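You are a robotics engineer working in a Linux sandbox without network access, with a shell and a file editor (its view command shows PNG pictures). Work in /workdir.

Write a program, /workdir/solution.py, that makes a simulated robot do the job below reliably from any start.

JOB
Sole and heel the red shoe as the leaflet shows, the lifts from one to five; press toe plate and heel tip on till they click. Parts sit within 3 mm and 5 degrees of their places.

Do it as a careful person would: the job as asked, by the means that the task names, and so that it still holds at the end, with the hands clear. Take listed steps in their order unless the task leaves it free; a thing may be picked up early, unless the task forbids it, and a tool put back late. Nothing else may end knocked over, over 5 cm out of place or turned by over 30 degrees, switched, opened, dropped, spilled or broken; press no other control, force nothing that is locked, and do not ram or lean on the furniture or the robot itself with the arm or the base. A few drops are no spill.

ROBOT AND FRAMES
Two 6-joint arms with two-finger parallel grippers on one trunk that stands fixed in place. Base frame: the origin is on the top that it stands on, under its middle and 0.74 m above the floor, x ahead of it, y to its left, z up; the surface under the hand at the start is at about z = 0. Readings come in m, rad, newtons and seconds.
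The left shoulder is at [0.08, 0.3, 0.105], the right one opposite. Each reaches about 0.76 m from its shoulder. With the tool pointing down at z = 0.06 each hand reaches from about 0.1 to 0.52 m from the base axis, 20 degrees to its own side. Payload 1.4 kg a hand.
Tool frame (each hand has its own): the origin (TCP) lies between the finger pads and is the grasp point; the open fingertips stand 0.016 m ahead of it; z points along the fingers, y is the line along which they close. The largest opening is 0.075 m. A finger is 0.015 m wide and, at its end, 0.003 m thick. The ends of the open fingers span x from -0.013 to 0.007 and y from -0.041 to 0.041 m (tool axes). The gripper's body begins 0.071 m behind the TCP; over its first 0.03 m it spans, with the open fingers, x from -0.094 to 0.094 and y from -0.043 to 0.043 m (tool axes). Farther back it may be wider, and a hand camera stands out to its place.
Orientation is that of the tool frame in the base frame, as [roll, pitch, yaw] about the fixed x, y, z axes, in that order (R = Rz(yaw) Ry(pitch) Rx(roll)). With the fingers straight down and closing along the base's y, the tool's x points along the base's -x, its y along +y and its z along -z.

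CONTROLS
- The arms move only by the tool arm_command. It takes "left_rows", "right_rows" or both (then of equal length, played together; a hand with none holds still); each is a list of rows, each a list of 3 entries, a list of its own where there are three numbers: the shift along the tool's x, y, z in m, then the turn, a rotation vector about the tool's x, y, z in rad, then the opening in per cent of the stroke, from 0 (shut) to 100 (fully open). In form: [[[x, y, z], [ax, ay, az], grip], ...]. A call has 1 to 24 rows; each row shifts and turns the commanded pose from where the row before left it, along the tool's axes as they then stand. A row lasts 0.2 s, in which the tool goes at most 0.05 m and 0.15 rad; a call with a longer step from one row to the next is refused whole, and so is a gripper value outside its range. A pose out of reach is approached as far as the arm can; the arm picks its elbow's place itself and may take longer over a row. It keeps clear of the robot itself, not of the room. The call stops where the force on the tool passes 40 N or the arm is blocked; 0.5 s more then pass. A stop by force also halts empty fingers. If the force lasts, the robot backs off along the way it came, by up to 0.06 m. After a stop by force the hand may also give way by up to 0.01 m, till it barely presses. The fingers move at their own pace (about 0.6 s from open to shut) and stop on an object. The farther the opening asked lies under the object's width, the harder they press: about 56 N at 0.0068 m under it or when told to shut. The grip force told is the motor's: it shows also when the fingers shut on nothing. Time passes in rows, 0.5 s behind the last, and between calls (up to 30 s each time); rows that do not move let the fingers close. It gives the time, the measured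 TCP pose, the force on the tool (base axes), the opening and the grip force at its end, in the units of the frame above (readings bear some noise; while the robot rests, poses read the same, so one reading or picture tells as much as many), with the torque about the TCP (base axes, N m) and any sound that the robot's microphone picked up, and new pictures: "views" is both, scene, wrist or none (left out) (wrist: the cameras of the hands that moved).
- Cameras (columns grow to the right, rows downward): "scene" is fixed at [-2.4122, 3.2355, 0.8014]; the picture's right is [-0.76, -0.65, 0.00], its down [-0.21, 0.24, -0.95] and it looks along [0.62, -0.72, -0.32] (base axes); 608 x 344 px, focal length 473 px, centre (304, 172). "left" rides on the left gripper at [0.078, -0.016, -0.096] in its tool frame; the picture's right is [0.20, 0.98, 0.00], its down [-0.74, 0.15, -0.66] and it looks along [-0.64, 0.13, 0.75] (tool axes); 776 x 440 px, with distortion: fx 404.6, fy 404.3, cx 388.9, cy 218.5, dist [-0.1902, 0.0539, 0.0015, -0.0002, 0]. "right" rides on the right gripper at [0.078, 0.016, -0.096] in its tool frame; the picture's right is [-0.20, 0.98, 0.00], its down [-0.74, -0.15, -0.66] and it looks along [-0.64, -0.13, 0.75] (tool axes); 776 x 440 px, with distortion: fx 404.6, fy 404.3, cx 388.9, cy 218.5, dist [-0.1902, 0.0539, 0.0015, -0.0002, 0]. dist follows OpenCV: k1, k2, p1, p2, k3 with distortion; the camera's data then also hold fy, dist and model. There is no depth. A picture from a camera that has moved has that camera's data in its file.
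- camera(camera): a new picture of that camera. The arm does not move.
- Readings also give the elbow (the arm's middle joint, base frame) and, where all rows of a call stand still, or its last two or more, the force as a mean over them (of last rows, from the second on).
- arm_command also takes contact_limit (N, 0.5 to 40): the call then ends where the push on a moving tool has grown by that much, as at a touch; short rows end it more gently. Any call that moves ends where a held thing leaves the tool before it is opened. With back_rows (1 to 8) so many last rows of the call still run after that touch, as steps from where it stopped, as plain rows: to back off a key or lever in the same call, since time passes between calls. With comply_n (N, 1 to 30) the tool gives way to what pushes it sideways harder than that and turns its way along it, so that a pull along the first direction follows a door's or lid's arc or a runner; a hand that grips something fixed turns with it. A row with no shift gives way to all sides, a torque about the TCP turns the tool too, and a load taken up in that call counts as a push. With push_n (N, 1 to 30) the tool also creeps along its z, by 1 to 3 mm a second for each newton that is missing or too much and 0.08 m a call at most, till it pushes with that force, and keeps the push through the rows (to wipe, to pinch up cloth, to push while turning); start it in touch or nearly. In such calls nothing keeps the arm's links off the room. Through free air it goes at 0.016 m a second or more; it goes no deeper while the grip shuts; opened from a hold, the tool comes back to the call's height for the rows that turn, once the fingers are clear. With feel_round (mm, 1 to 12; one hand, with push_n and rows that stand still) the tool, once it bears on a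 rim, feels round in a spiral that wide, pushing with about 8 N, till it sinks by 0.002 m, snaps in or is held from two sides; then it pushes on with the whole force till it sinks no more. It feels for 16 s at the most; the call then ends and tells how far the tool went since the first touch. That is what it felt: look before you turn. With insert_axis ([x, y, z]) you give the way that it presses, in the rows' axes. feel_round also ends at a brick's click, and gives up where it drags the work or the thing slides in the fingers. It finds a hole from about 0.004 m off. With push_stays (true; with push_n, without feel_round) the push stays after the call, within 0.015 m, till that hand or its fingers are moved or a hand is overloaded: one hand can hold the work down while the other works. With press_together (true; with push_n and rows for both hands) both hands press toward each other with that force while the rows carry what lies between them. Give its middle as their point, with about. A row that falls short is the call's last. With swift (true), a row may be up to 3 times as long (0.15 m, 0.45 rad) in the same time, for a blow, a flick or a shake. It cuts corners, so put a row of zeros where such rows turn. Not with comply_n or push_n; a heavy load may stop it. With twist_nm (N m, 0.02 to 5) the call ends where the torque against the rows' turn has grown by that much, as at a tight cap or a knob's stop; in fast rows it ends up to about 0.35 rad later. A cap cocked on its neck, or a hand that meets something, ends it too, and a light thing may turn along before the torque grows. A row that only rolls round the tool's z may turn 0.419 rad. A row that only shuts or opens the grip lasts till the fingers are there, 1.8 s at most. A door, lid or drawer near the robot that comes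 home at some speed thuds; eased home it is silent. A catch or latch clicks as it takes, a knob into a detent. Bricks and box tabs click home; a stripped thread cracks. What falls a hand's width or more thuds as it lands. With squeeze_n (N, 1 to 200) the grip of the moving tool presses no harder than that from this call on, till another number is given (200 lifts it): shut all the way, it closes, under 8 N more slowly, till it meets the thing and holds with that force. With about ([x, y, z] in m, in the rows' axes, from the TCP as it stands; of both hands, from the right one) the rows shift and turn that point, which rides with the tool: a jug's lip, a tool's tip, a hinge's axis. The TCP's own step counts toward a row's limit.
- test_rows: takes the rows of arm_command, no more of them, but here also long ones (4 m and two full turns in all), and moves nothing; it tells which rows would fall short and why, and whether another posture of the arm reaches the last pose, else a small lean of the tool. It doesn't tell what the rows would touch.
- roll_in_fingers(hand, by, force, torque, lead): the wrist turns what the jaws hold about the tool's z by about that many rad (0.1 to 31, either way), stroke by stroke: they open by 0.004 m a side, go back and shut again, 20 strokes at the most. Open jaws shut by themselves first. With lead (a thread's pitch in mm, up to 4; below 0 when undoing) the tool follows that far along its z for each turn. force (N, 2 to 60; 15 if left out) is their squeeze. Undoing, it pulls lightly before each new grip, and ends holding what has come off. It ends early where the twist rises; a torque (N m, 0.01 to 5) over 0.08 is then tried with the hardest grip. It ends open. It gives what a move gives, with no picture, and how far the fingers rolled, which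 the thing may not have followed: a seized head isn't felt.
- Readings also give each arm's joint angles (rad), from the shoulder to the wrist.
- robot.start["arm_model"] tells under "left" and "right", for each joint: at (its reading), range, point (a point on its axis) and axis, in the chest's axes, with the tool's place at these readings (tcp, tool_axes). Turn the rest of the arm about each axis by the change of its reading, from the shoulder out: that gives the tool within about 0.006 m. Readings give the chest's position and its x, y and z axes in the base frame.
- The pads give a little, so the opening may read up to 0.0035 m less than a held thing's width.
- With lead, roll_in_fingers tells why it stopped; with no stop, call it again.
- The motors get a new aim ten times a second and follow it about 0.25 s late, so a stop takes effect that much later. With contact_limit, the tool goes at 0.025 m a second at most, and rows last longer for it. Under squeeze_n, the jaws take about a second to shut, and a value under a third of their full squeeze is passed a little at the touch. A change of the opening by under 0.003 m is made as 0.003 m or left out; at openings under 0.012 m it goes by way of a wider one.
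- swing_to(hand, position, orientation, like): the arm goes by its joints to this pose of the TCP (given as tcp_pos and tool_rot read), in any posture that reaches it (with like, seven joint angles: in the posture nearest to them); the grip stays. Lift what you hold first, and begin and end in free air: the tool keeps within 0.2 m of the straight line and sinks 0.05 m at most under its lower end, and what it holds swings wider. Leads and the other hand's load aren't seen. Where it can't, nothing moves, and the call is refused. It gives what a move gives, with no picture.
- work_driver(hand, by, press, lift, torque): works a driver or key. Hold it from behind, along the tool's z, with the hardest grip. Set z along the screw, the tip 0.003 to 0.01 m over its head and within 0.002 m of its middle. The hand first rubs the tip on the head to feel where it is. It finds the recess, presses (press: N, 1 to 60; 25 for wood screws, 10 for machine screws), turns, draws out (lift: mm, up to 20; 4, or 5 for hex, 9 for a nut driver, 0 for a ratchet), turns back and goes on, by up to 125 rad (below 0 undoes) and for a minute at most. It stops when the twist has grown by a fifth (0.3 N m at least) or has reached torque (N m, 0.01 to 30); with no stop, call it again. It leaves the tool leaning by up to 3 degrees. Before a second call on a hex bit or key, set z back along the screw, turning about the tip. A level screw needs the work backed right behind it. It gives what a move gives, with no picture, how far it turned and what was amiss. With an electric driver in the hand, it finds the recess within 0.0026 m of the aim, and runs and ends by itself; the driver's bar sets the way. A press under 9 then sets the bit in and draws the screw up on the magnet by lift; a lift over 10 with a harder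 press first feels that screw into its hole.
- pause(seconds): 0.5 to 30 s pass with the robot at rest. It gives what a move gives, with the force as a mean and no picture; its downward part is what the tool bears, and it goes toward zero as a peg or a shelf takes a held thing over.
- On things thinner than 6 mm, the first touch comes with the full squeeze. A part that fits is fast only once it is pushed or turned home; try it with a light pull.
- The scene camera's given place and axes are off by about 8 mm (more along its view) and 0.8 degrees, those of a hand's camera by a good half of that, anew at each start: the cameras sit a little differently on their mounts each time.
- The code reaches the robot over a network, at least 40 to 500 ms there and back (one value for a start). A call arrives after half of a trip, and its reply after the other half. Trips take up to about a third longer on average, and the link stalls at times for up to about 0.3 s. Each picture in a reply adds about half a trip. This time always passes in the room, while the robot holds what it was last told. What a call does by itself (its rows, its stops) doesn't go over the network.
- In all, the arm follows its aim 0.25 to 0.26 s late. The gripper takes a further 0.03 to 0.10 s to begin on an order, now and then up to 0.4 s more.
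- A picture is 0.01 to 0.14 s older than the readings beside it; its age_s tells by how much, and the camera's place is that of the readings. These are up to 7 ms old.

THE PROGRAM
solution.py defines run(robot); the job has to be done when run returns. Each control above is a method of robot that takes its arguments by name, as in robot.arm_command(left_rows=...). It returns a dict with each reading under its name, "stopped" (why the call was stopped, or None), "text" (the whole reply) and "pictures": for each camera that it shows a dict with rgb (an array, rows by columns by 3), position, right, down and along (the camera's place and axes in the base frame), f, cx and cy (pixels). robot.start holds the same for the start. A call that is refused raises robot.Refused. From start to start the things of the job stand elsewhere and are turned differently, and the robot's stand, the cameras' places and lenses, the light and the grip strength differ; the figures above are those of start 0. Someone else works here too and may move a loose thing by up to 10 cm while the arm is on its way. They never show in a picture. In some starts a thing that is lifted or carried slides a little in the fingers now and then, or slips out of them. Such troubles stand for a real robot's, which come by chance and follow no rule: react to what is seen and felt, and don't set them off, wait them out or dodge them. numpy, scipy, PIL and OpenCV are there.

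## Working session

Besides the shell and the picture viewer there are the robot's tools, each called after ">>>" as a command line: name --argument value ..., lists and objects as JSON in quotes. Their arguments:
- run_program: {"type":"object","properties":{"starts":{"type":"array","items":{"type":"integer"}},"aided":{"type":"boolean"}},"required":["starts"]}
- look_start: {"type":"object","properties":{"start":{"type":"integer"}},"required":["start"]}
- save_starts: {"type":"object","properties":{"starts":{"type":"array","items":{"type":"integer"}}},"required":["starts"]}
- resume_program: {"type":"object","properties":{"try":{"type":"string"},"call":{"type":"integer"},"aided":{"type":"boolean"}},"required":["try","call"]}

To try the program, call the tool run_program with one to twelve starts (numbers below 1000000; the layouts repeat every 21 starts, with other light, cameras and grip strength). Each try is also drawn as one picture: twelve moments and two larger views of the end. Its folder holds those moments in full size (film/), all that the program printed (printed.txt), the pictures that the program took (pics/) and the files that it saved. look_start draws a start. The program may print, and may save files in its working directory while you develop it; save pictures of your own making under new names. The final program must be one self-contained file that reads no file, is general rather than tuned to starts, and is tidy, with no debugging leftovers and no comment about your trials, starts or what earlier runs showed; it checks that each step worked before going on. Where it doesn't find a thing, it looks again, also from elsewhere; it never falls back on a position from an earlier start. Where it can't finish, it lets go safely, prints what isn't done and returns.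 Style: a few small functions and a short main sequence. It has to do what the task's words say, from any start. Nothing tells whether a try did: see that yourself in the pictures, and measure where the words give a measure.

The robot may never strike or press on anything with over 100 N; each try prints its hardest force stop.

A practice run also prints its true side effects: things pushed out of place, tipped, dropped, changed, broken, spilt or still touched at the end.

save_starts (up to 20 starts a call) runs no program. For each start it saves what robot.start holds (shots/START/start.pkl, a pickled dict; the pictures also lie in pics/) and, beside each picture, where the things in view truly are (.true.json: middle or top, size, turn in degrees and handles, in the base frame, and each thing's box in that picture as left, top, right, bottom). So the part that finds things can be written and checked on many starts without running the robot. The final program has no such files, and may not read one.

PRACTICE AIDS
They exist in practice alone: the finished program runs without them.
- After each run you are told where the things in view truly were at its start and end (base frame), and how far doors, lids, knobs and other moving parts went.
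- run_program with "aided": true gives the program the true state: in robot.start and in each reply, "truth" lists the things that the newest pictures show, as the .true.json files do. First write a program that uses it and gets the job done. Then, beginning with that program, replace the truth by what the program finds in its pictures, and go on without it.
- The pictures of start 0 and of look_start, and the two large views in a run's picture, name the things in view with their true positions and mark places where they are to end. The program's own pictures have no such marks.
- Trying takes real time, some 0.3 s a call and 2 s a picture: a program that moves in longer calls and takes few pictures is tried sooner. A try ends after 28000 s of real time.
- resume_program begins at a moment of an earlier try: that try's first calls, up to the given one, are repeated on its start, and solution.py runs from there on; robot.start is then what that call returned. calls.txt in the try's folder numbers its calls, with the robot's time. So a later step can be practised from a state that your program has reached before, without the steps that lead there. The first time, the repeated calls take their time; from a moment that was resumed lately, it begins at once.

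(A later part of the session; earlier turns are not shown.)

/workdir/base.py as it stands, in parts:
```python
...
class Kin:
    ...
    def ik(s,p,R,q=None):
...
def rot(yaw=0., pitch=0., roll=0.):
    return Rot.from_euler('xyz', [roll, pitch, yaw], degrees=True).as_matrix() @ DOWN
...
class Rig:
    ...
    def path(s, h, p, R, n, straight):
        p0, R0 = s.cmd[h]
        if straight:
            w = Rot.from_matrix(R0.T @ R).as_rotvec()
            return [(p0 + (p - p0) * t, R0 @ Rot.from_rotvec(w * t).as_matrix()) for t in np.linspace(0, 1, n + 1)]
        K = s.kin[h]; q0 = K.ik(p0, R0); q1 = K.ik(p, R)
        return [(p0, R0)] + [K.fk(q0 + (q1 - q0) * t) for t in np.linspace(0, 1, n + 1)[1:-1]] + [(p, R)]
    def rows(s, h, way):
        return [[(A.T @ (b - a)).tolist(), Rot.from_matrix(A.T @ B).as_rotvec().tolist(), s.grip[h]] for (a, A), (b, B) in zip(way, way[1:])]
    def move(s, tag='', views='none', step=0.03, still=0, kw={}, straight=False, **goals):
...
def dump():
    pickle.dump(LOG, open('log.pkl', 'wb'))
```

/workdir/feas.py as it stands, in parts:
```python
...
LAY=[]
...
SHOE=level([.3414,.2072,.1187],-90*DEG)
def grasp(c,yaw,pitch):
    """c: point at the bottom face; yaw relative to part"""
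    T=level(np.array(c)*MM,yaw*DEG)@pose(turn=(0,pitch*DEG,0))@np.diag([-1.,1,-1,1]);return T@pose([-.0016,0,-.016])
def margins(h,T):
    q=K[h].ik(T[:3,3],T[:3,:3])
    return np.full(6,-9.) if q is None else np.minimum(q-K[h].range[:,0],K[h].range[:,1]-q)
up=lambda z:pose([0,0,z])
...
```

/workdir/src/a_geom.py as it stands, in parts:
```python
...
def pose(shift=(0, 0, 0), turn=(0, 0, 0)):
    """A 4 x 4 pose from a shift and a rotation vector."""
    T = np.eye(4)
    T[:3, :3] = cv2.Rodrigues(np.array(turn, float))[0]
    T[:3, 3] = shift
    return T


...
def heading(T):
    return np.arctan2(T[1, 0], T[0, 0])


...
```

```bash
cd /workdir; cat > tmp/f2.py <<'E'
import sys;sys.path.insert(0,'.')
from feas import *
for n,c,off,lift in [('sole',(50,0,3.8),(0,0,0),.042),('shank',(70,0,13.2),(0,0,-3.6),.045),('shank',(52,0,4.7),(0,0,-3.6),.045)]:
  for yaw,ps in [(180,(5,10,15,20,25)),(0,(-10,-15,-20,-25))]:
    for p in ps:
        G=grasp(c,yaw,p);U=SHOE@pose(np.array(off)*MM)@G
        pk=np.array([margins('left',up(.015)@T[n]@G) for T in LAY])
        print(n,c[0],yaw,p,'place',margins('left',up(lift)@U)[[3,5]].round(2),'pick',np.sort(pk.min(1)).round(2)[:14])
for i,T in enumerate(LAY): print(i,log(T['sole'])[[0,1]].round(3),log(T['shank'])[[0,1]].round(3),(heading(T['sole'])/DEG).round(),log(T['boardR'])[[0,1]].round(3),(heading(T['boardR'])/DEG).round())
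E
python3 tmp/f2.py
```

```text
sole 50 180 5 place [0.04 0.21] pick [0.23 0.24 0.28 0.29 0.32 0.34 0.34 0.35 0.36 0.36 0.36 0.38 0.39 0.44]
sole 50 180 10 place [0.08 0.25] pick [0.16 0.16 0.21 0.24 0.25 0.26 0.29 0.29 0.29 0.3  0.32 0.33 0.36 0.41]
sole 50 180 15 place [0.12 0.3 ] pick [0.08 0.08 0.12 0.16 0.18 0.21 0.21 0.23 0.23 0.23 0.26 0.27 0.33 0.37]
sole 50 180 20 place [0.15 0.35] pick [-0.01 -0.    0.04  0.08  0.1   0.13  0.16  0.16  0.16  0.17  0.2   0.22  0.29  0.33]
sole 50 180 25 place [0.18 0.39] pick [-0.1  -0.09 -0.06 -0.01  0.02  0.05  0.09  0.09  0.1   0.11  0.13  0.16  0.25  0.28]
sole 50 0 -10 place [0.04 1.  ] pick [-0.17 -0.16 -0.15 -0.1  -0.02 -0.01  0.01  0.02  0.06  0.14  0.19  0.19  0.23  0.26]
sole 50 0 -15 place [0.08 0.96] pick [-0.22 -0.21 -0.2  -0.14 -0.07 -0.06 -0.03 -0.03  0.01  0.09  0.13  0.14  0.17  0.22]
sole 50 0 -20 place [0.12 0.92] pick [-0.27 -0.26 -0.25 -0.19 -0.12 -0.11 -0.08 -0.08 -0.04  0.03  0.07  0.09  0.11  0.17]
sole 50 0 -25 place [0.15 0.89] pick [-0.32 -0.31 -0.3  -0.24 -0.18 -0.17 -0.13 -0.13 -0.09 -0.02  0.    0.03  0.04  0.1 ]
shank 70 180 5 place [0.   0.14] pick [0.35 0.35 0.35 0.36 0.37 0.38 0.4  0.4  0.41 0.41 0.41 0.42 0.42 0.42]
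shank 70 180 10 place [0.05 0.19] pick [0.28 0.28 0.29 0.29 0.3  0.31 0.33 0.34 0.35 0.35 0.37 0.37 0.38 0.39]
shank 70 180 15 place [0.1  0.23] pick [0.2  0.21 0.21 0.22 0.22 0.24 0.27 0.28 0.28 0.3  0.32 0.32 0.34 0.35]
shank 70 180 20 place [0.14 0.27] pick [0.12 0.13 0.13 0.15 0.15 0.16 0.2  0.21 0.22 0.24 0.27 0.27 0.3  0.31]
shank 70 180 25 place [0.18 0.32] pick [0.04 0.05 0.06 0.07 0.07 0.09 0.14 0.15 0.16 0.18 0.22 0.22 0.25 0.27]
shank 70 0 -10 place [0.   1.05] pick [-0.46 -0.45 -0.43 -0.35 -0.27 -0.27 -0.21 -0.18 -0.13 -0.04 -0.04  0.02  0.03  0.13]
shank 70 0 -15 place [0.05 1.02] pick [-0.5  -0.5  -0.48 -0.39 -0.33 -0.32 -0.26 -0.24 -0.18 -0.12 -0.11 -0.05 -0.04  0.05]
shank 70 0 -20 place [0.1  0.99] pick [-0.55 -0.54 -0.52 -0.44 -0.38 -0.38 -0.32 -0.29 -0.23 -0.2  -0.17 -0.13 -0.11 -0.03]
shank 70 0 -25 place [0.14 0.95] pick [-0.59 -0.58 -0.57 -0.49 -0.44 -0.44 -0.38 -0.34 -0.29 -0.28 -0.23 -0.21 -0.18 -0.11]
shank 52 180 5 place [0.04 0.2 ] pick [0.36 0.36 0.36 0.38 0.39 0.4  0.42 0.42 0.43 0.43 0.43 0.44 0.45 0.46]
shank 52 180 10 place [0.08 0.25] pick [0.28 0.28 0.29 0.29 0.3  0.32 0.35 0.35 0.36 0.37 0.38 0.39 0.41 0.42]
shank 52 180 15 place [0.12 0.29] pick [0.2  0.2  0.21 0.21 0.22 0.24 0.28 0.28 0.29 0.31 0.33 0.33 0.36 0.37]
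shank 52 180 20 place [0.15 0.34] pick [0.11 0.12 0.12 0.14 0.14 0.16 0.2  0.21 0.23 0.24 0.28 0.28 0.32 0.33]
shank 52 180 25 place [0.19 0.39] pick [0.02 0.03 0.04 0.05 0.06 0.08 0.13 0.14 0.16 0.18 0.22 0.22 0.27 0.28]
shank 52 0 -10 place [0.04 1.01] pick [-0.5  -0.49 -0.47 -0.39 -0.32 -0.32 -0.26 -0.23 -0.17 -0.12 -0.1  -0.05 -0.04  0.05]
shank 52 0 -15 place [0.08 0.97] pick [-0.54 -0.53 -0.51 -0.43 -0.37 -0.37 -0.31 -0.28 -0.22 -0.19 -0.16 -0.12 -0.1  -0.03]
shank 52 0 -20 place [0.12 0.93] pick [-0.58 -0.57 -0.55 -0.47 -0.43 -0.42 -0.37 -0.33 -0.27 -0.27 -0.22 -0.2  -0.16 -0.1 ]
shank 52 0 -25 place [0.16 0.89] pick [-0.62 -0.61 -0.6  -0.52 -0.48 -0.47 -0.42 -0.38 -0.34 -0.33 -0.28 -0.27 -0.23 -0.18]
0 [0.322 0.508] [0.207 0.506] -74.0 [ 0.429 -0.155] -99.0
1 [0.381 0.496] [0.266 0.498] -76.0 [ 0.402 -0.157] -113.0
2 [0.415 0.494] [0.311 0.548] -102.0 [ 0.445 -0.151] -98.0
3 [0.412 0.456] [0.318 0.524] -111.0 [ 0.341 -0.159] -122.0
4 [0.387 0.476] [0.281 0.522] -99.0 [ 0.362 -0.125] -91.0
5 [0.341 0.447] [0.229 0.473] -88.0 [ 0.235 -0.108] -96.0
6 [0.325 0.484] [0.209 0.483] -75.0 [ 0.265 -0.11 ] -73.0
7 [0.38  0.499] [0.27  0.534] -93.0 [ 0.21  -0.084] -84.0
8 [0.431 0.511] [0.322 0.549] -95.0 [ 0.351 -0.112] -78.0
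9 [0.443 0.497] [0.334 0.536] -95.0 [ 0.357 -0.163] -75.0
10 [0.331 0.45 ] [0.219 0.479] -89.0 [ 0.242 -0.161] -98.0
11 [0.375 0.513] [0.26  0.527] -82.0 [ 0.242 -0.139] -101.0
12 [0.361 0.507] [0.256 0.556] -100.0 [ 0.424 -0.147] -72.0
13 [0.343 0.493] [0.231 0.466] -62.0 [ 0.229 -0.153] -92.0
14 [0.355 0.489] [0.24  0.477] -69.0 [ 0.376 -0.157] -101.0
15 [0.343 0.454] [0.229 0.47 ] -83.0 [ 0.354 -0.11 ] -101.0
16 [0.411 0.521] [0.296 0.528] -79.0 [ 0.264 -0.123] -110.0
17 [0.411 0.441] [0.319 0.511] -112.0 [ 0.315 -0.144] -84.0
18 [0.416 0.457] [0.307 0.495] -95.0 [ 0.458 -0.128] -104.0
19 [0.377 0.461] [0.272 0.51 ] -100.0 [ 0.332 -0.133] -85.0
```

```bash
cd /workdir; cat > ex2.py <<'E'
def run(robot):
    g = Rig(robot); h='left'; K=g.kin[h]; rec=[]
    def rel(d, w=(0,0,0), n=1, still=0, tag='', **kw):
        p0,R0=g.cmd[h]; p=p0+np.array(d)*1e-3; R=Rot.from_rotvec(np.radians(w)).as_matrix()@R0
        r=robot.arm_command(left_rows=g.rows(h,g.path(h,p,R,n,True))+[[[0,0,0],[0,0,0],g.grip[h]]]*still,**kw); g.r=r; g.cmd[h]=(p,R)
        a,A=g.pose(h); e=K.ik(a,A)-K.ik(p,R); rec.append((tag,K.ik(p,R),K.ik(a,A),r['left_ft_force']))
        print(tag,d,'pos',(a*1e3).round(1),'err',((a-p)*1e3).round(1),'dq',(e*1e3).round(1),'F',r['left_ft_force'],r['stopped'],r['time'])
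        return r
    g.move('a',left=(np.array([.28,.25,.20]),rot(0,-15)))
    g.move('a',left=(np.array([.30,.2,.20]),rot(0,-15)))
    for ax in np.eye(3):
        for sg in (1,-1,-1,1):
            for i in range(5): rel((ax*sg*.8).tolist(),tag='s')
        print()
    for i in range(3): rel([0,0,0],tag='z',n=3)
    for i in range(4): rel([0,0,-5],tag='d',n=2); rel([0,0,0],tag='z')
    g.grip[h]=0
    g.move('a',left=(np.array([.20,.12,.18]),rot(0,-15)))
    g.move('a',left=(np.array([.20,.12,.035]),rot(0,-15)))
    for i in range(14): rel([0,0,-2.5],tag='press',still=2)
    for i in range(5): rel([0,0,7],tag='up',still=2)
    for lim in (2,5):
        r=rel([0,0,-35],n=10,tag='lim',contact_limit=lim); print(r['text'])
        rel([0,0,0],n=3,tag='z'); rel([0,0,20],n=3,tag='up'); g.cmd[h]=g.pose(h)
    r=rel([0,0,-17],n=3,tag='near')
    r=rel([0,0,0],n=10,tag='push',push_n=10); print(r['text'])
    rel([0,0,0],n=3,tag='z'); rel([0,0,20],n=3,tag='up')
    pickle.dump(rec,open('rec.pkl','wb'))
E
cat base.py ex2.py > solution.py
```

```text
(no output)
```

>>> run_program --starts '[3,8]' --aided true

```text
start 3: the program ran to its end; ended at 104 s after 104 calls; force stops 1, the hardest at 41 N; side effects: none; picture: runs/007_start3/film.png
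truly, at the start (base frame, m): cork filler middle [0.256, 0.359, 0.022], turned -111.0 degrees; leather sole middle [0.376, 0.371, 0.04], turned -111.0 degrees; heel lift middle [0.319, -0.195, 0.023], turned -122.0 degrees; heel lift middle [0.294, -0.072, 0.023], turned -122.0 degrees; heel lift middle [0.439, -0.162, 0.023], turned -122.0 degrees; heel lift middle [0.366, -0.119, 0.023], turned -122.0 degrees; rubber heel tip middle [0.389, -0.242, 0.023], turned -122.0 degrees; parts board middle [0.321, 0.392, 0.027], turned -111.0 degrees; leaflet middle [0.599, 0.28, 0.133], turned -89.0 degrees; parts board middle [0.341, -0.159, 0.01], turned -122.0 degrees
truly, at the end (base frame, m): cork filler middle [0.256, 0.359, 0.022], turned -111.0 degrees; leather sole middle [0.376, 0.371, 0.04], turned -111.0 degrees; heel lift middle [0.319, -0.195, 0.023], turned -122.0 degrees; heel lift middle [0.294, -0.072, 0.023], turned -122.0 degrees; heel lift middle [0.439, -0.162, 0.023], turned -122.0 degrees; heel lift middle [0.366, -0.119, 0.023], turned -122.0 degrees; rubber heel tip middle [0.389, -0.242, 0.023], turned -122.0 degrees; parts board middle [0.341, -0.159, 0.01], turned -122.0 degrees; parts board middle [0.321, 0.392, 0.027], turned -111.0 degrees; leaflet middle [0.599, 0.28, 0.133], turned -89.0 degrees
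ime: 94.9
left_tcp_pos: [0.1964, 0.1237, 0.0277]
left_tool_rot: [3.122, 0.251, 3.127]
left_ft_force: [0.8, -0.5, 1.4]
left_wrist_torque: [0.06, 0.03, 0.0]
left_grip_width: 0.0
left_finger_force: 0.1
left_joint angles: [0.916, -0.147, 0.0, 2.335, 0.81, 1.778, 0.888]
left_elbow: [0.0488, 0.3151, 0.366]
right_tcp_pos: [0.3985, -0.2971, 0.1307]
right_tool_rot: [3.136, 0.003, 3.131]
right_ft_force: [-0.3, -0.4, -1.0]
right_wrist_torque: [-0.02, 0.0, -0.02]
right_grip_width: 0.075
right_finger_force: 0.2
right_joint angles: [0.003, 0.433, 0.0, 1.272, 1.433, 1.566, 0.014]
right_elbow: [0.191, -0.2989, 0.3449]
left joints allow a turn about the tool's z of: [3.316, -1.047]
chest position: [-0.0001, -0.0002, 0.1049]
chest axes: [[1.0, 0.0, 0.0], [0.0, 1.0, 0.0], [0.0, 0.0, 1.0]]
stops so far: 1, the hardest at 41 N
z [0, 0, 0] pos [196.3 123.8  27.7] err [-3.4  2.   1.5] dq [  6.8 -15.    6.1  11.9   1.    4.3] F [0.2, -0.1, 1.9] None 96.1
up [0, 0, 20] pos [197.3 121.8  46.9] err [-2.4  0.   0.7] dq [ 8.9 -7.1  2.9  4.6  1.5  4.9] F [0.0, 0.4, -3.0] None 97.3
near [0, 0, -17] pos [197.  122.   31.5] err [-0.3  0.2  1.6] dq [-0.4 -0.5 -6.5 10.4 -1.1  0.3] F [-0.3, -0.4, 1.2] None 98.6
push [0, 0, 0] pos [198.5 122.3  21.8] err [ 1.2  0.5 -8.1] dq [-10.   16.7  20.5 -36.   -6.6  -4.7] F [1.0, -1.4, 10.8] None 101.2
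time: 101.2
left_tcp_pos: [0.1985, 0.1223, 0.0218]
left_tool_rot: [3.126, 0.246, 3.131]
left_ft_force: [1.0, -1.4, 10.8]
left_mean force: [-1.09, 0.04, 9.03]
left_wrist_torque: [0.09, 0.14, 0.03]
left_grip_width: 0.0
left_finger_force: 0.1
left_joint angles: [0.908, -0.127, 0.0, 2.346, 0.78, 1.773, 0.885]
left_elbow: [0.0519, 0.3111, 0.367]
right_tcp_pos: [0.3985, -0.2971, 0.1307]
right_tool_rot: [3.136, 0.003, 3.131]
right_ft_force: [0.3, 0.6, 0.0]
right_mean force: [-0.06, -0.01, -0.04]
right_wrist_torque: [0.03, 0.02, -0.02]
right_grip_width: 0.075
right_finger_force: 0.1
right_joint angles: [0.003, 0.433, 0.0, 1.272, 1.433, 1.566, 0.014]
right_elbow: [0.191, -0.2989, 0.3449]
left joints allow a turn about the tool's z of: [3.142, -1.047]
chest position: [-0.0001, -0.0002, 0.1049]
chest axes: [[1.0, 0.0, 0.0001], [0.0, 1.0, 0.0001], [-0.0001, -0.0001, 1.0]]
stops so far: 1, the hardest at 41 N
z [0, 0, 0] pos [198.5 122.3  21.8] err [ 1.2  0.5 -8.1] dq [-10.   16.7  20.5 -36.   -6.6  -4.7] F [1.0, -1.8, 11.1] None 102.4
up [0, 0, 20] pos [199.7 121.8  39. ] err [  2.4   0.  -10.9] dq [-12.5  18.9  29.9 -50.9  -6.7  -7.8] F [0.4, -0.9, -1.8] None 103.6

start 8: the program ran to its end; ended at 102 s after 104 calls; force stops 1, the hardest at 47 N; side effects: none; picture: runs/007_start8/film.png
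truly, at the start (base frame, m): shank middle [0.316, 0.48, 0.039], turned -95.0 degrees; cork filler middle [0.308, 0.374, 0.022], turned -95.0 degrees; leather sole middle [0.42, 0.419, 0.04], turned -95.0 degrees; heel lift middle [0.36, -0.153, 0.023], turned -78.0 degrees; heel lift middle [0.425, -0.047, 0.023], turned -78.0 degrees; rubber heel tip middle [0.444, -0.139, 0.023], turned -78.0 degrees; parts board middle [0.361, 0.424, 0.027], turned -95.0 degrees; leaflet middle [0.61, 0.225, 0.133], turned -88.0 degrees; parts board middle [0.351, -0.112, 0.01], turned -78.0 degrees
truly, at the end (base frame, m): shank middle [0.316, 0.48, 0.039], turned -95.0 degrees; cork filler middle [0.308, 0.374, 0.022], turned -95.0 degrees; leather sole middle [0.42, 0.419, 0.04], turned -95.0 degrees; heel lift middle [0.36, -0.153, 0.023], turned -78.0 degrees; heel lift middle [0.425, -0.047, 0.023], turned -78.0 degrees; rubber heel tip middle [0.444, -0.139, 0.023], turned -78.0 degrees; parts board middle [0.351, -0.112, 0.01], turned -78.0 degrees; parts board middle [0.361, 0.424, 0.027], turned -95.0 degrees; leaflet middle [0.61, 0.225, 0.133], turned -88.0 degrees
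.8, -0.4, 2.0] None 93.3
time: 93.3
left_tcp_pos: [0.1965, 0.1227, 0.0298]
left_tool_rot: [3.137, 0.239, 3.14]
left_ft_force: [-0.8, -0.4, 2.0]
left_wrist_torque: [0.02, 0.07, -0.01]
left_grip_width: 0.0
left_finger_force: 0.0
left_joint angles: [0.906, -0.148, 0.0, 2.33, 0.817, 1.763, 0.892]
left_elbow: [0.048, 0.315, 0.3661]
right_tcp_pos: [0.3972, -0.2979, 0.1324]
right_tool_rot: [3.138, 0.0, 3.135]
right_ft_force: [0.2, -1.0, -0.1]
right_wrist_torque: [-0.01, -0.01, 0.02]
right_grip_width: 0.075
right_finger_force: 0.1
right_joint angles: [0.003, 0.433, 0.0, 1.267, 1.442, 1.567, 0.01]
right_elbow: [0.1909, -0.299, 0.345]
left joints allow a turn about the tool's z of: [3.142, -1.047]
chest position: [0.0, -0.0002, 0.105]
chest axes: [[1.0, 0.0, 0.0], [0.0, 1.0, 0.0], [0.0, 0.0, 1.0]]
stops so far: 1, the hardest at 47 N
z [0, 0, 0] pos [196.4 122.8  29.7] err [0.1 1.6 1.2] dq [-2.9 -3.7 -2.2  9.4  2.8  2.7] F [-1.7, 0.0, 1.9] None 94.5
up [0, 0, 20] pos [196.5 121.2  48.1] err [ 0.2  0.  -0.4] dq [ 0.2  2.6 -0.5 -0.1  1.6  2.5] F [0.2, 0.2, -1.7] None 95.7
near [0, 0, -17] pos [196.1 122.5  33.4] err [-0.4  1.3  2.3] dq [-1.7 -7.9 -3.2 12.   0.7  0.4] F [-0.8, -0.5, 2.4] None 96.9
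push [0, 0, 0] pos [200.1 122.5  19.6] err [  3.6   1.3 -11.5] dq [-17.6  23.9  29.2 -55.2  -4.2 -13.6] F [-2.3, 1.4, 10.2] None 99.5
time: 99.5
left_tcp_pos: [0.2001, 0.1225, 0.0196]
left_tool_rot: [3.137, 0.237, 3.142]
left_ft_force: [-2.3, 1.4, 10.2]
left_mean force: [-1.38, -0.19, 7.7]
left_wrist_torque: [0.01, 0.04, 0.07]
left_grip_width: 0.0
left_finger_force: 0.1
left_joint angles: [0.892, -0.122, 0.0, 2.351, 0.768, 1.758, 0.88]
left_elbow: [0.0521, 0.3102, 0.3671]
right_tcp_pos: [0.3972, -0.2979, 0.1324]
right_tool_rot: [3.138, 0.0, 3.135]
right_ft_force: [-0.1, -0.1, 0.4]
right_mean force: [-0.13, -0.02, 0.25]
right_wrist_torque: [-0.02, 0.02, -0.02]
right_grip_width: 0.075
right_finger_force: 0.1
right_joint angles: [0.003, 0.433, 0.0, 1.267, 1.442, 1.567, 0.01]
right_elbow: [0.1909, -0.299, 0.345]
left joints allow a turn about the tool's z of: [3.142, -1.047]
chest position: [0.0, -0.0002, 0.105]
chest axes: [[1.0, 0.0, 0.0001], [0.0, 1.0, 0.0], [-0.0001, 0.0, 1.0]]
stops so far: 1, the hardest at 47 N
z [0, 0, 0] pos [200.1 122.5  19.6] err [  3.6   1.3 -11.5] dq [-17.6  23.9  29.2 -55.2  -4.2 -13.6] F [-3.4, 1.7, 10.5] None 100.7
up [0, 0, 20] pos [200.5 121.5  36.2] err [  4.    0.3 -14.9] dq [-15.4  26.1  40.8 -71.3  -3.5 -15.8] F [-0.4, 0.5, -2.3] None 101.9
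```

```bash
cd /workdir; head -c 22000 runs/007_start3/printed.txt | cut -c1-170 | grep -v "^right_\|^chest\|^left_[tgfwej]"
```

```text
a left err mm [1.7 1.  0.1] deg [-0.2  0.3 -0.1] F [3.2, -1.1, 1.9] None 1.9 []
a left err mm [1.4 0.  0.4] deg [-0.4 -0.  -0.5] F [-2.5, 1.2, -2.5] None 2.9 []
s [0.8, 0.0, 0.0] pos [301.3 199.8 200.3] err [ 0.5 -0.2  0.3] dq [ -5.1  -1.1   0.1  -3.6 -11.2 -13.6] F [-0.8, 0.2, 0.0] None 3.7
s [0.8, 0.0, 0.0] pos [301.6 199.9 199.5] err [-0.  -0.1 -0.5] dq [ -4.6  -1.7   3.9  -4.3 -10.4 -11. ] F [-1.8, 0.2, -0.1] None 4.7
s [0.8, 0.0, 0.0] pos [301.8 199.  199.5] err [-0.6 -1.  -0.5] dq [-0.5 -2.5  4.5 -4.  -9.9 -9. ] F [-2.8, 1.5, -2.0] None 5.7
s [0.8, 0.0, 0.0] pos [302.2 199.3 199.3] err [-1.  -0.7 -0.7] dq [-0.7 -3.3  6.  -3.2 -8.9 -7. ] F [-2.5, 1.1, -2.7] None 6.5
s [0.8, 0.0, 0.0] pos [303.4 199.6 199.1] err [-0.6 -0.4 -0.9] dq [-2.3 -2.6  6.2 -4.1 -9.1 -7.7] F [-2.7, 1.1, -2.4] None 7.3
s [-0.8, -0.0, -0.0] pos [303.3 198.7 199.6] err [ 0.1 -1.3 -0.4] dq [ 0.1  0.9  1.  -3.2 -8.4 -6.4] F [-1.4, 0.4, -1.9] None 8.1
s [-0.8, -0.0, -0.0] pos [302.3 199.1 199.4] err [-0.1 -0.9 -0.6] dq [-1.5  1.1  1.5 -2.2 -9.5 -7.8] F [3.1, -0.7, 1.7] None 8.9
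s [-0.8, -0.0, -0.0] pos [302.  199.2 199.9] err [ 0.4 -0.8 -0.1] dq [-2.1  1.5 -0.8 -2.2 -8.9 -8.5] F [1.2, -0.9, 0.6] None 9.7
s [-0.8, -0.0, -0.0] pos [300.8 199.4 199.9] err [ 0.  -0.6 -0.1] dq [-2.2 -0.2  0.7 -2.1 -8.9 -8.7] F [1.2, -0.5, 1.2] None 10.5
s [-0.8, -0.0, -0.0] pos [300.3 199.7 199.9] err [ 0.3 -0.3 -0.1] dq [ -3.7   0.4   0.2  -2.3  -9.3 -10.1] F [2.9, -0.1, 1.6] None 11.4
s [-0.8, -0.0, -0.0] pos [299.5 199.4 199.6] err [ 0.3 -0.6 -0.4] dq [-2.7  0.5  1.4 -3.5 -9.  -9.1] F [1.7, 0.0, 2.6] None 12.2
s [-0.8, -0.0, -0.0] pos [299.1 199.6 199.6] err [ 0.7 -0.4 -0.4] dq [ -4.    1.5   0.4  -3.7  -9.3 -10.4] F [3.7, -0.7, 1.6] None 13.0
s [-0.8, -0.0, -0.0] pos [298.1 200.  199.9] err [ 0.5  0.  -0.1] dq [ -5.2   0.6   0.   -2.5  -9.6 -11.5] F [3.1, -0.5, 2.0] None 13.8
s [-0.8, -0.0, -0.0] pos [298.1 200.  199.9] err [ 1.3  0.  -0.1] dq [ -6.4   3.3  -2.4  -2.9  -9.9 -12.7] F [3.7, -0.2, 1.8] None 14.6
s [-0.8, -0.0, -0.0] pos [296.4 199.7 199.3] err [ 0.4 -0.3 -0.7] dq [ -4.   -0.1   3.1  -5.   -9.8 -12.3] F [3.0, 0.5, 2.0] None 15.5
s [0.8, 0.0, 0.0] pos [296.5 199.9 199.2] err [-0.3 -0.1 -0.8] dq [ -3.6  -2.8   6.   -5.   -9.2 -10. ] F [2.0, 0.4, 0.8] None 16.3
s [0.8, 0.0, 0.0] pos [297.7 199.8 200. ] err [ 0.1 -0.2  0. ] dq [-3.3 -2.   2.1 -3.6 -8.2 -9. ] F [-1.4, 0.5, -1.5] None 17.1
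s [0.8, 0.0, 0.0] pos [297.7 199.7 200.1] err [-0.7 -0.3  0.1] dq [-1.8 -4.5  3.9 -2.8 -7.8 -7.4] F [-1.9, 1.0, -2.6] None 17.9
s [0.8, 0.0, 0.0] pos [298.7 199.6 200.1] err [-0.5 -0.4  0.1] dq [-1.7 -3.6  3.2 -2.9 -7.8 -7.4] F [-2.0, 1.2, -2.6] None 18.8
s [0.8, 0.0, 0.0] pos [300.2 199.3 201.1] err [ 0.2 -0.7  1.1] dq [-2.6 -1.2 -3.1 -0.6 -9.  -6.5] F [-2.7, 0.6, -2.4] None 19.6

s [0.0, 0.8, 0.0] pos [300.4 200.1 200.8] err [ 0.4 -0.7  0.8] dq [-2.9 -0.8 -2.3 -1.6 -8.4 -3.8] F [-1.3, -0.3, 1.6] None 20.4
s [0.0, 0.8, 0.0] pos [300.4 200.1 200.8] err [ 0.4 -1.5  0.8] dq [ 0.6  0.8 -3.8 -1.  -6.6 -0.4] F [-0.9, -0.4, 1.0] None 21.1
s [0.0, 0.8, 0.0] pos [300.5 201.3 200.7] err [ 0.5 -1.1  0.7] dq [-1.3  1.3 -3.9 -0.4 -6.9  0. ] F [-0.3, -0.4, 1.4] None 22.0
s [0.0, 0.8, 0.0] pos [300.8 202.5 200.7] err [ 0.8 -0.7  0.7] dq [-3.1  1.8 -4.3 -0.6 -7.4 -1.8] F [-0.3, -0.6, 0.0] None 22.8
s [0.0, 0.8, 0.0] pos [300.9 202.5 200.7] err [ 0.9 -1.5  0.7] dq [-0.4  3.3 -5.7 -0.4 -6.7  0.9] F [-0.4, -0.8, -0.1] None 23.6
s [-0.0, -0.8, -0.0] pos [300.5 202.1 200.3] err [ 0.5 -1.1  0.3] dq [-0.6  3.2 -4.2  0.5 -6.1 -1.2] F [0.0, 0.0, 0.7] None 24.4
s [-0.0, -0.8, -0.0] pos [300.2 201.7 200.4] err [ 0.2 -0.7  0.4] dq [-1.1  0.  -1.5 -0.9 -5.5 -1.8] F [-0.5, 0.5, -0.4] None 25.2
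s [-0.0, -0.8, -0.0] pos [300.1 201.3 200.5] err [ 0.1 -0.3  0.5] dq [-2.4 -0.8 -1.1 -0.7 -6.1 -4.1] F [-1.3, 0.6, -0.9] None 26.0
s [-0.0, -0.8, -0.0] pos [299.6 199.9 200.4] err [-0.4 -0.9  0.4] dq [ 0.5 -1.8  0.2 -1.1 -6.4 -5.2] F [-1.7, 2.1, -1.8] None 26.8
s [-0.0, -0.8, -0.0] pos [300.6 199.5 200.2] err [ 0.6 -0.5  0.2] dq [-2.4  0.7 -1.2 -2.6 -7.3 -9. ] F [-1.9, 1.4, -2.4] None 27.6
s [-0.0, -0.8, -0.0] pos [300.5 199.1 200.3] err [ 0.5 -0.1  0.3] dq [ -3.7  -0.2  -0.8  -2.2  -7.6 -10.2] F [-1.8, 1.5, -1.9] None 28.4
s [-0.0, -0.8, -0.0] pos [300.1 198.2 200.5] err [ 0.1 -0.2  0.5] dq [-3.3 -1.5 -0.4 -1.7 -8.4 -9.9] F [-1.8, 1.6, -1.3] None 29.2
s [-0.0, -0.8, -0.0] pos [300.2 197.  200.4] err [ 0.2 -0.6  0.4] dq [-2.  -0.7 -0.8 -2.1 -8.1 -8.7] F [-2.4, 2.4, -2.6] None 30.0
s [-0.0, -0.8, -0.0] pos [299.9 196.2 200.2] err [-0.1 -0.6  0.2] dq [ -2.8  -2.7   2.   -3.7 -10.1  -9.4] F [-1.2, 1.9, -1.9] None 30.8
s [-0.0, -0.8, -0.0] pos [301.  194.6 200.1] err [ 1.  -1.4  0.1] dq [-0.4  2.9 -2.8 -3.5 -7.7 -7.1] F [-3.7, 2.6, -3.8] None 31.6
s [0.0, 0.8, 0.0] pos [300.7 195.7 200.2] err [ 0.7 -1.1  0.2] dq [-1.5  3.3 -3.8 -0.9 -8.  -5.1] F [2.9, -1.4, 1.7] None 32.4
s [0.0, 0.8, 0.0] pos [301.  196.7 200.1] err [ 1.  -0.9  0.1] dq [-2.7  4.  -4.  -1.2 -7.8 -4.2] F [0.5, -1.0, 1.2] None 33.2
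s [0.0, 0.8, 0.0] pos [300.1 197.9 199.2] err [ 0.1 -0.5 -0.8] dq [-2.9  2.2  1.1 -1.2 -7.5 -2. ] F [1.7, -1.6, 1.8] None 34.1
s [0.0, 0.8, 0.0] pos [300.  197.9 199.2] err [ 0.  -1.3 -0.8] dq [ 0.1  3.1  0.3 -1.  -6.8  0.9] F [2.0, -1.7, 1.6] None 34.9
s [0.0, 0.8, 0.0] pos [300.6 199.2 199.4] err [ 0.6 -0.8 -0.6] dq [-2.3  3.8 -1.1 -1.3 -6.8 -0.5] F [0.2, -0.5, -0.2] None 35.7

s [0.0, 0.0, 0.8] pos [300.6 198.3 199.9] err [ 0.6 -1.7 -0.9] dq [ 0.2  2.4  1.6 -5.1 -7.5  0.7] F [-1.7, 1.5, -3.1] None 36.5
s [0.0, 0.0, 0.8] pos [300.5 199.  200.4] err [ 0.5 -1.  -1.2] dq [-1.6 -1.1  6.2 -8.2 -7.  -0.3] F [-0.4, 0.3, -2.6] None 37.3
s [0.0, 0.0, 0.8] pos [300.4 199.  201.8] err [ 0.4 -1.  -0.6] dq [-1.5 -0.7  3.4 -5.7 -6.9 -0.2] F [0.2, -0.8, -1.9] None 38.1
s [0.0, 0.0, 0.8] pos [300.3 199.  202.1] err [ 0.3 -1.  -1.1] dq [-1.3 -1.7  6.4 -7.7 -6.9 -0. ] F [-0.6, 1.2, -2.0] None 38.9
s [0.0, 0.0, 0.8] pos [299.8 199.1 203.3] err [-0.2 -0.9 -0.7] dq [-0.9 -3.1  6.  -6.  -7.1 -0.6] F [-0.8, 0.8, -2.8] None 39.7
s [-0.0, -0.0, -0.8] pos [299.7 199.1 203.3] err [-0.3 -0.9  0.1] dq [-0.8 -2.4  2.1 -2.7 -7.  -0.5] F [1.4, -0.4, 1.3] None 40.5
s [-0.0, -0.0, -0.8] pos [299.1 200.5 201.8] err [-0.9  0.5 -0.6] dq [-5.  -2.4  4.6 -0.1 -7.8 -3.1] F [2.9, -0.7, 1.0] None 41.3
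s [-0.0, -0.0, -0.8] pos [298.9 200.1 201.7] err [-1.1  0.1  0.1] dq [-2.1 -1.   0.3  3.6 -5.8 -2.3] F [0.6, -0.4, 0.3] None 42.1
s [-0.0, -0.0, -0.8] pos [299.1 200.4 200.6] err [-0.9  0.4 -0.2] dq [-3.4 -1.1  1.6  2.4 -5.6 -1.5] F [2.8, -1.9, 1.7] None 42.9
s [-0.0, -0.0, -0.8] pos [299.1 200.4 200.6] err [-0.9  0.4  0.6] dq [-3.4 -0.1 -2.6  5.7 -5.6 -1.5] F [2.4, -1.5, 1.8] None 43.7
s [-0.0, -0.0, -0.8] pos [299.2 200.  199.7] err [-0.8  0.   0.5] dq [-2.2  0.6 -2.9  5.1 -5.8 -2.4] F [3.0, -1.5, 2.2] None 44.5
s [-0.0, -0.0, -0.8] pos [299.2 200.3 198.2] err [-0.8  0.3 -0.2] dq [-3.2 -0.6  1.1  2.4 -5.5 -1.3] F [2.8, -1.0, 1.7] None 45.3
s [-0.0, -0.0, -0.8] pos [299.6 200.5 197.3] err [-0.4  0.5 -0.3] dq [-5.   2.1 -1.   3.6 -6.7 -2.9] F [3.0, -1.1, 1.2] None 46.1
s [-0.0, -0.0, -0.8] pos [299.6 200.1 196.2] err [-0.4  0.1 -0.6] dq [-3.6  2.3  0.   2.3 -6.9 -3.6] F [1.8, -0.7, 3.1] None 46.9
s [-0.0, -0.0, -0.8] pos [299.6 200.1 196.2] err [-0.4  0.1  0.2] dq [-3.6  3.2 -4.1  5.5 -6.9 -3.6] F [1.1, -1.1, 2.3] None 47.7
s [0.0, 0.0, 0.8] pos [299.6 200.1 196.1] err [-0.4  0.1 -0.7] dq [-3.6  2.2  0.6  1.9 -6.9 -3.6] F [2.3, -1.3, 1.9] None 48.5
s [0.0, 0.0, 0.8] pos [300.1 199.5 197.4] err [ 0.1 -0.5 -0.2] dq [-2.1  0.4  0.5 -1.6 -6.5 -2.7] F [-1.4, 1.2, -2.7] None 49.3
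s [0.0, 0.0, 0.8] pos [300.5 199.7 197.9] err [ 0.5 -0.3 -0.5] dq [-2.9 -0.6  2.8 -4.8 -6.  -3.7] F [0.7, 0.3, -2.0] None 50.1
s [0.0, 0.0, 0.8] pos [301.1 199.7 198.6] err [ 1.1 -0.3 -0.6] dq [-4.7 -0.2  3.  -7.1 -7.4 -3.4] F [-1.8, 0.0, -2.3] None 50.9
s [0.0, 0.0, 0.8] pos [300.8 199.9 199.3] err [ 0.8 -0.1 -0.7] dq [-5.  -1.7  4.8 -7.4 -7.4 -3.7] F [-1.4, 0.7, -3.0] None 51.7

z [0, 0, 0] pos [300.8 199.9 199.3] err [ 0.8 -0.1 -0.7] dq [-5.  -1.7  4.8 -7.4 -7.4 -3.7] F [-1.7, 0.8, -2.0] None 52.9
z [0, 0, 0] pos [300.8 199.9 199.4] err [ 0.8 -0.1 -0.6] dq [-5.  -1.5  4.3 -7.  -7.4 -3.7] F [-1.1, 0.1, -1.6] None 54.3
z [0, 0, 0] pos [300.9 199.9 199.4] err [ 0.9 -0.1 -0.6] dq [-5.2 -1.2  3.9 -7.  -7.5 -3.9] F [-1.0, 0.3, -0.7] None 55.5
d [0, 0, -5] pos [299.  199.3 194.4] err [-1.  -0.7 -0.6] dq [ 0.1  1.4  0.8  2.5 -6.5 -1.9] F [2.9, -1.7, 2.0] None 56.5
z [0, 0, 0] pos [299.  199.3 194.4] err [-1.  -0.7 -0.6] dq [ 0.1  1.4  0.8  2.5 -6.5 -1.9] F [1.9, -0.5, 2.2] None 57.3
d [0, 0, -5] pos [300.1 199.1 189.9] err [ 0.1 -0.9 -0.1] dq [-0.5  5.2 -4.6  3.3 -6.  -1.7] F [0.6, -1.2, 0.8] None 58.3
z [0, 0, 0] pos [300.1 199.  190. ] err [ 0.1 -1.   0. ] dq [-0.2  5.4 -5.2  3.6 -6.2 -2.3] F [0.7, -0.1, 0.7] None 59.1
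d [0, 0, -5] pos [299.4 199.  185.3] err [-0.6 -1.   0.3] dq [ 0.6  4.2 -5.4  6.  -6.3 -1.5] F [2.3, -1.2, 2.4] None 60.1
z [0, 0, 0] pos [299.4 199.1 185.3] err [-0.6 -0.9  0.3] dq [ 0.2  4.  -5.2  6.  -6.4 -1.8] F [1.9, -1.2, 1.7] None 60.9
d [0, 0, -5] pos [299.1 198.9 180.4] err [-0.9 -1.1  0.4] dq [ 1.4  3.4 -5.   6.5 -6.2 -0.7] F [1.7, -0.3, 2.3] None 61.9
z [0, 0, 0] pos [299.  199.4 180.3] err [-1.  -0.6  0.3] dq [-0.2  2.2 -3.6  6.2 -6.3 -1.3] F [2.7, -0.5, 2.0] None 62.7
a left err mm [-1.8  0.9 -0.1] deg [-0.2  0.5 -0.4] F [1.4, -1.9, 1.5] None 64.3 []
a left err mm [-1.7  1.5  1.5] deg [-0.   0.1  0.3] F [-0.5, -1.5, 1.7] None 65.9 []
press [0, 0, -2.5] pos [199.5 121.   32.6] err [-0.5  1.   0.1] dq [-2.2 -3.6  2.5  2.7 -1.1  3.6] F [-0.7, 0.0, 0.6] None 67.1
press [0, 0, -2.5] pos [200.1 120.3  31.2] err [0.1 0.3 1.2] dq [-2.7  1.  -6.1  9.  -1.8  1.6] F [0.0, -0.1, 1.0] None 68.3
press [0, 0, -2.5] pos [200.6 120.3  29. ] err [0.6 0.3 1.5] dq [-4.4  1.6 -7.9  9.8 -2.1 -0.1] F [-0.4, -0.4, 1.7] None 69.6
press [0, 0, -2.5] pos [200.3 121.8  27.3] err [0.3 1.8 2.3] dq [-6.6 -4.  -6.8 15.4 -1.2 -1.9] F [-0.1, -0.8, 1.2] None 70.8
press [0, 0, -2.5] pos [201.1 121.4  24.2] err [1.1 1.4 1.7] dq [-8.  -2.6 -5.2  9.3 -1.1 -3.9] F [-1.3, -0.2, 0.7] None 72.0
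press [0, 0, -2.5] pos [201.3 120.9  22.3] err [1.3 0.9 2.3] dq [-8.5 -0.4 -9.7 12.9 -2.7 -4.2] F [-0.7, -0.2, 5.7] None 73.2
press [0, 0, -2.5] pos [201.  121.2  21.8] err [1.  1.2 4.3] dq [ -7.1  -7.  -12.8  21.5  -1.   -3. ] F [0.1, -2.4, 14.6] None 74.4
press [0, 0, -2.5] pos [200.3 121.1  21.1] err [0.3 1.1 6.1] dq [ -5.6 -10.7 -17.6  31.2  -2.6  -3.3] F [-1.4, 0.2, 23.7] None 75.6
press [0, 0, -2.5] pos [199.1 122.5  18.5] err [-0.9  2.5  6. ] dq [ -4.1  -8.6 -19.5  41.   -1.1  -2.9] F [-1.0, 0.4, 25.6] None 76.8
press [0, 0, -2.5] pos [198.4 123.6  16.9] err [-1.6  3.6  6.9] dq [ -5.7 -11.5 -21.2  49.4  -3.1  -7.6] F [0.0, -0.7, 34.2] None 78.0
press [0, 0, -2.5] pos [199.7 121.3  21.7] err [-0.3  1.3 14.2] dq [ -0.6 -26.5 -39.7  70.7   1.3  -7.9] F [-0.3, 1.8, 19.2] stopped in row 3 (left hand): the force on th
press [0, 0, -2.5] pos [199.5 122.6  20.2] err [-0.5  2.6 15.2] dq [ -3.3 -29.1 -42.3  80.4   1.1  -9.7] F [-0.6, 0.7, 23.3] None 80.2
press [0, 0, -2.5] pos [198.8 123.1  18.3] err [-1.2  3.1 15.8] dq [ -2.4 -28.2 -46.1  89.7   1.   -9.4] F [0.1, 1.1, 24.3] None 81.5
press [0, 0, -2.5] pos [198.2 124.5  17.5] err [-1.8  4.5 17.5] dq [ -4.1 -38.2 -45.2  98.9   1.   -9.2] F [-0.4, -0.5, 29.7] None 82.7
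up [0, 0, 7] pos [199.4 121.6  20.6] err [-0.6  1.6 13.6] dq [ -0.8 -28.2 -35.7  67.1   0.3 -10.3] F [-0.5, 1.1, 22.2] None 83.9
up [0, 0, 7] pos [198.1 122.8  23.8] err [-1.9  2.8  9.8] dq [  1.2 -17.8 -28.   58.6   1.5  -8.4] F [-0.4, 2.8, -0.7] None 85.1
up [0, 0, 7] pos [198.8 122.1  30.7] err [-1.2  2.1  9.7] dq [  0.1  -6.8 -36.6  61.3   0.5 -10.4] F [-0.3, 0.2, -2.2] None 86.3
up [0, 0, 7] pos [199.2 122.6  37.6] err [-0.8  2.6  9.6] dq [ -2.6  -5.9 -36.5  60.1   0.4 -11.2] F [0.2, -1.2, -1.8] None 87.5
up [0, 0, 7] pos [198.6 122.5  44.7] err [-1.4  2.5  9.7] dq [ -0.3  -5.7 -36.6  60.4   0.6  -9.8] F [1.2, 0.0, -1.8] None 88.7
lim [0, 0, -35] pos [199.  122.8  43.6] err [-1.   2.8 43.6] dq [  -2.2  -71.7 -128.3  214.9    0.7  -11.3] F [-1.1, 0.3, 0.2] stopped in row 3 (left hand): the force on 
time: 89.9
left joints allow a turn about the tool's z of: [3.142, -1.047]
stops so far: 1, the hardest at 41 N
stopped in row 3 (left hand): the force on the tool changed by as much as was asked; the commanded pose now lies on the row's line, as far along as the tool got
z [0, 0, 0] pos [198.5 122.3  43.9] err [-1.5  2.3 43.9] dq [   0.9  -71.6 -129.6  216.6    1.    -9.2] F [-0.2, 2.0, 0.1] None 91.1
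up [0, 0, 20] pos [199.7 121.8  61.2] err [-0.3  1.8 41.2] dq [  -2.2  -43.5 -137.3  198.8    0.6   -9.8] F [0.4, -0.6, -2.2] None 92.3
lim [0, 0, -35] pos [196.4 123.7  27.7] err [-3.3  1.9  1.5] dq [  7.3 -15.    6.1  11.3   1.9   4.7] F [0.8, -0.5, 1.4] None 94.9
time: 94.9
left joints allow a turn about the tool's z of: [3.316, -1.047]
stops so far: 1, the hardest at 41 N
z [0, 0, 0] pos [196.3 123.8  27.7] err [-3.4  2.   1.5] dq [  6.8 -15.    6.1  11.9   1.    4.3] F [0.2, -0.1, 1.9] None 96.1
up [0, 0, 20] pos [197.3 121.8  46.9] err [-2.4  0.   0.7] dq [ 8.9 -7.1  2.9  4.6  1.5  4.9] F [0.0, 0.4, -3.0] None 97.3
near [0, 0, -17] pos [197.  122.   31.5] err [-0.3  0.2  1.6] dq [-0.4 -0.5 -6.5 10.4 -1.1  0.3] F [-0.3, -0.4, 1.2] None 98.6
push [0, 0, 0] pos [198.5 122.3  21.8] err [ 1.2  0.5 -8.1] dq [-10.   16.7  20.5 -36.   -6.6  -4.7] F [1.0, -1.4, 10.8] None 101.2
time: 101.2
left_mean force: [-1.09, 0.04, 9.03]
left joints allow a turn about the tool's z of: [3.142, -1.047]
stops so far: 1, the hardest at 41 N
z [0, 0, 0] pos [198.5 122.3  21.8] err [ 1.2  0.5 -8.1] dq [-10.   16.7  20.5 -36.   -6.6  -4.7] F [1.0, -1.8, 11.1] None 102.4
up [0, 0, 20] pos [199.7 121.8  39. ] err [  2.4   0.  -10.9] dq [-12.5  18.9  29.9 -50.9  -6.7  -7.8] F [0.4, -0.9, -1.8] None 103.6
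```

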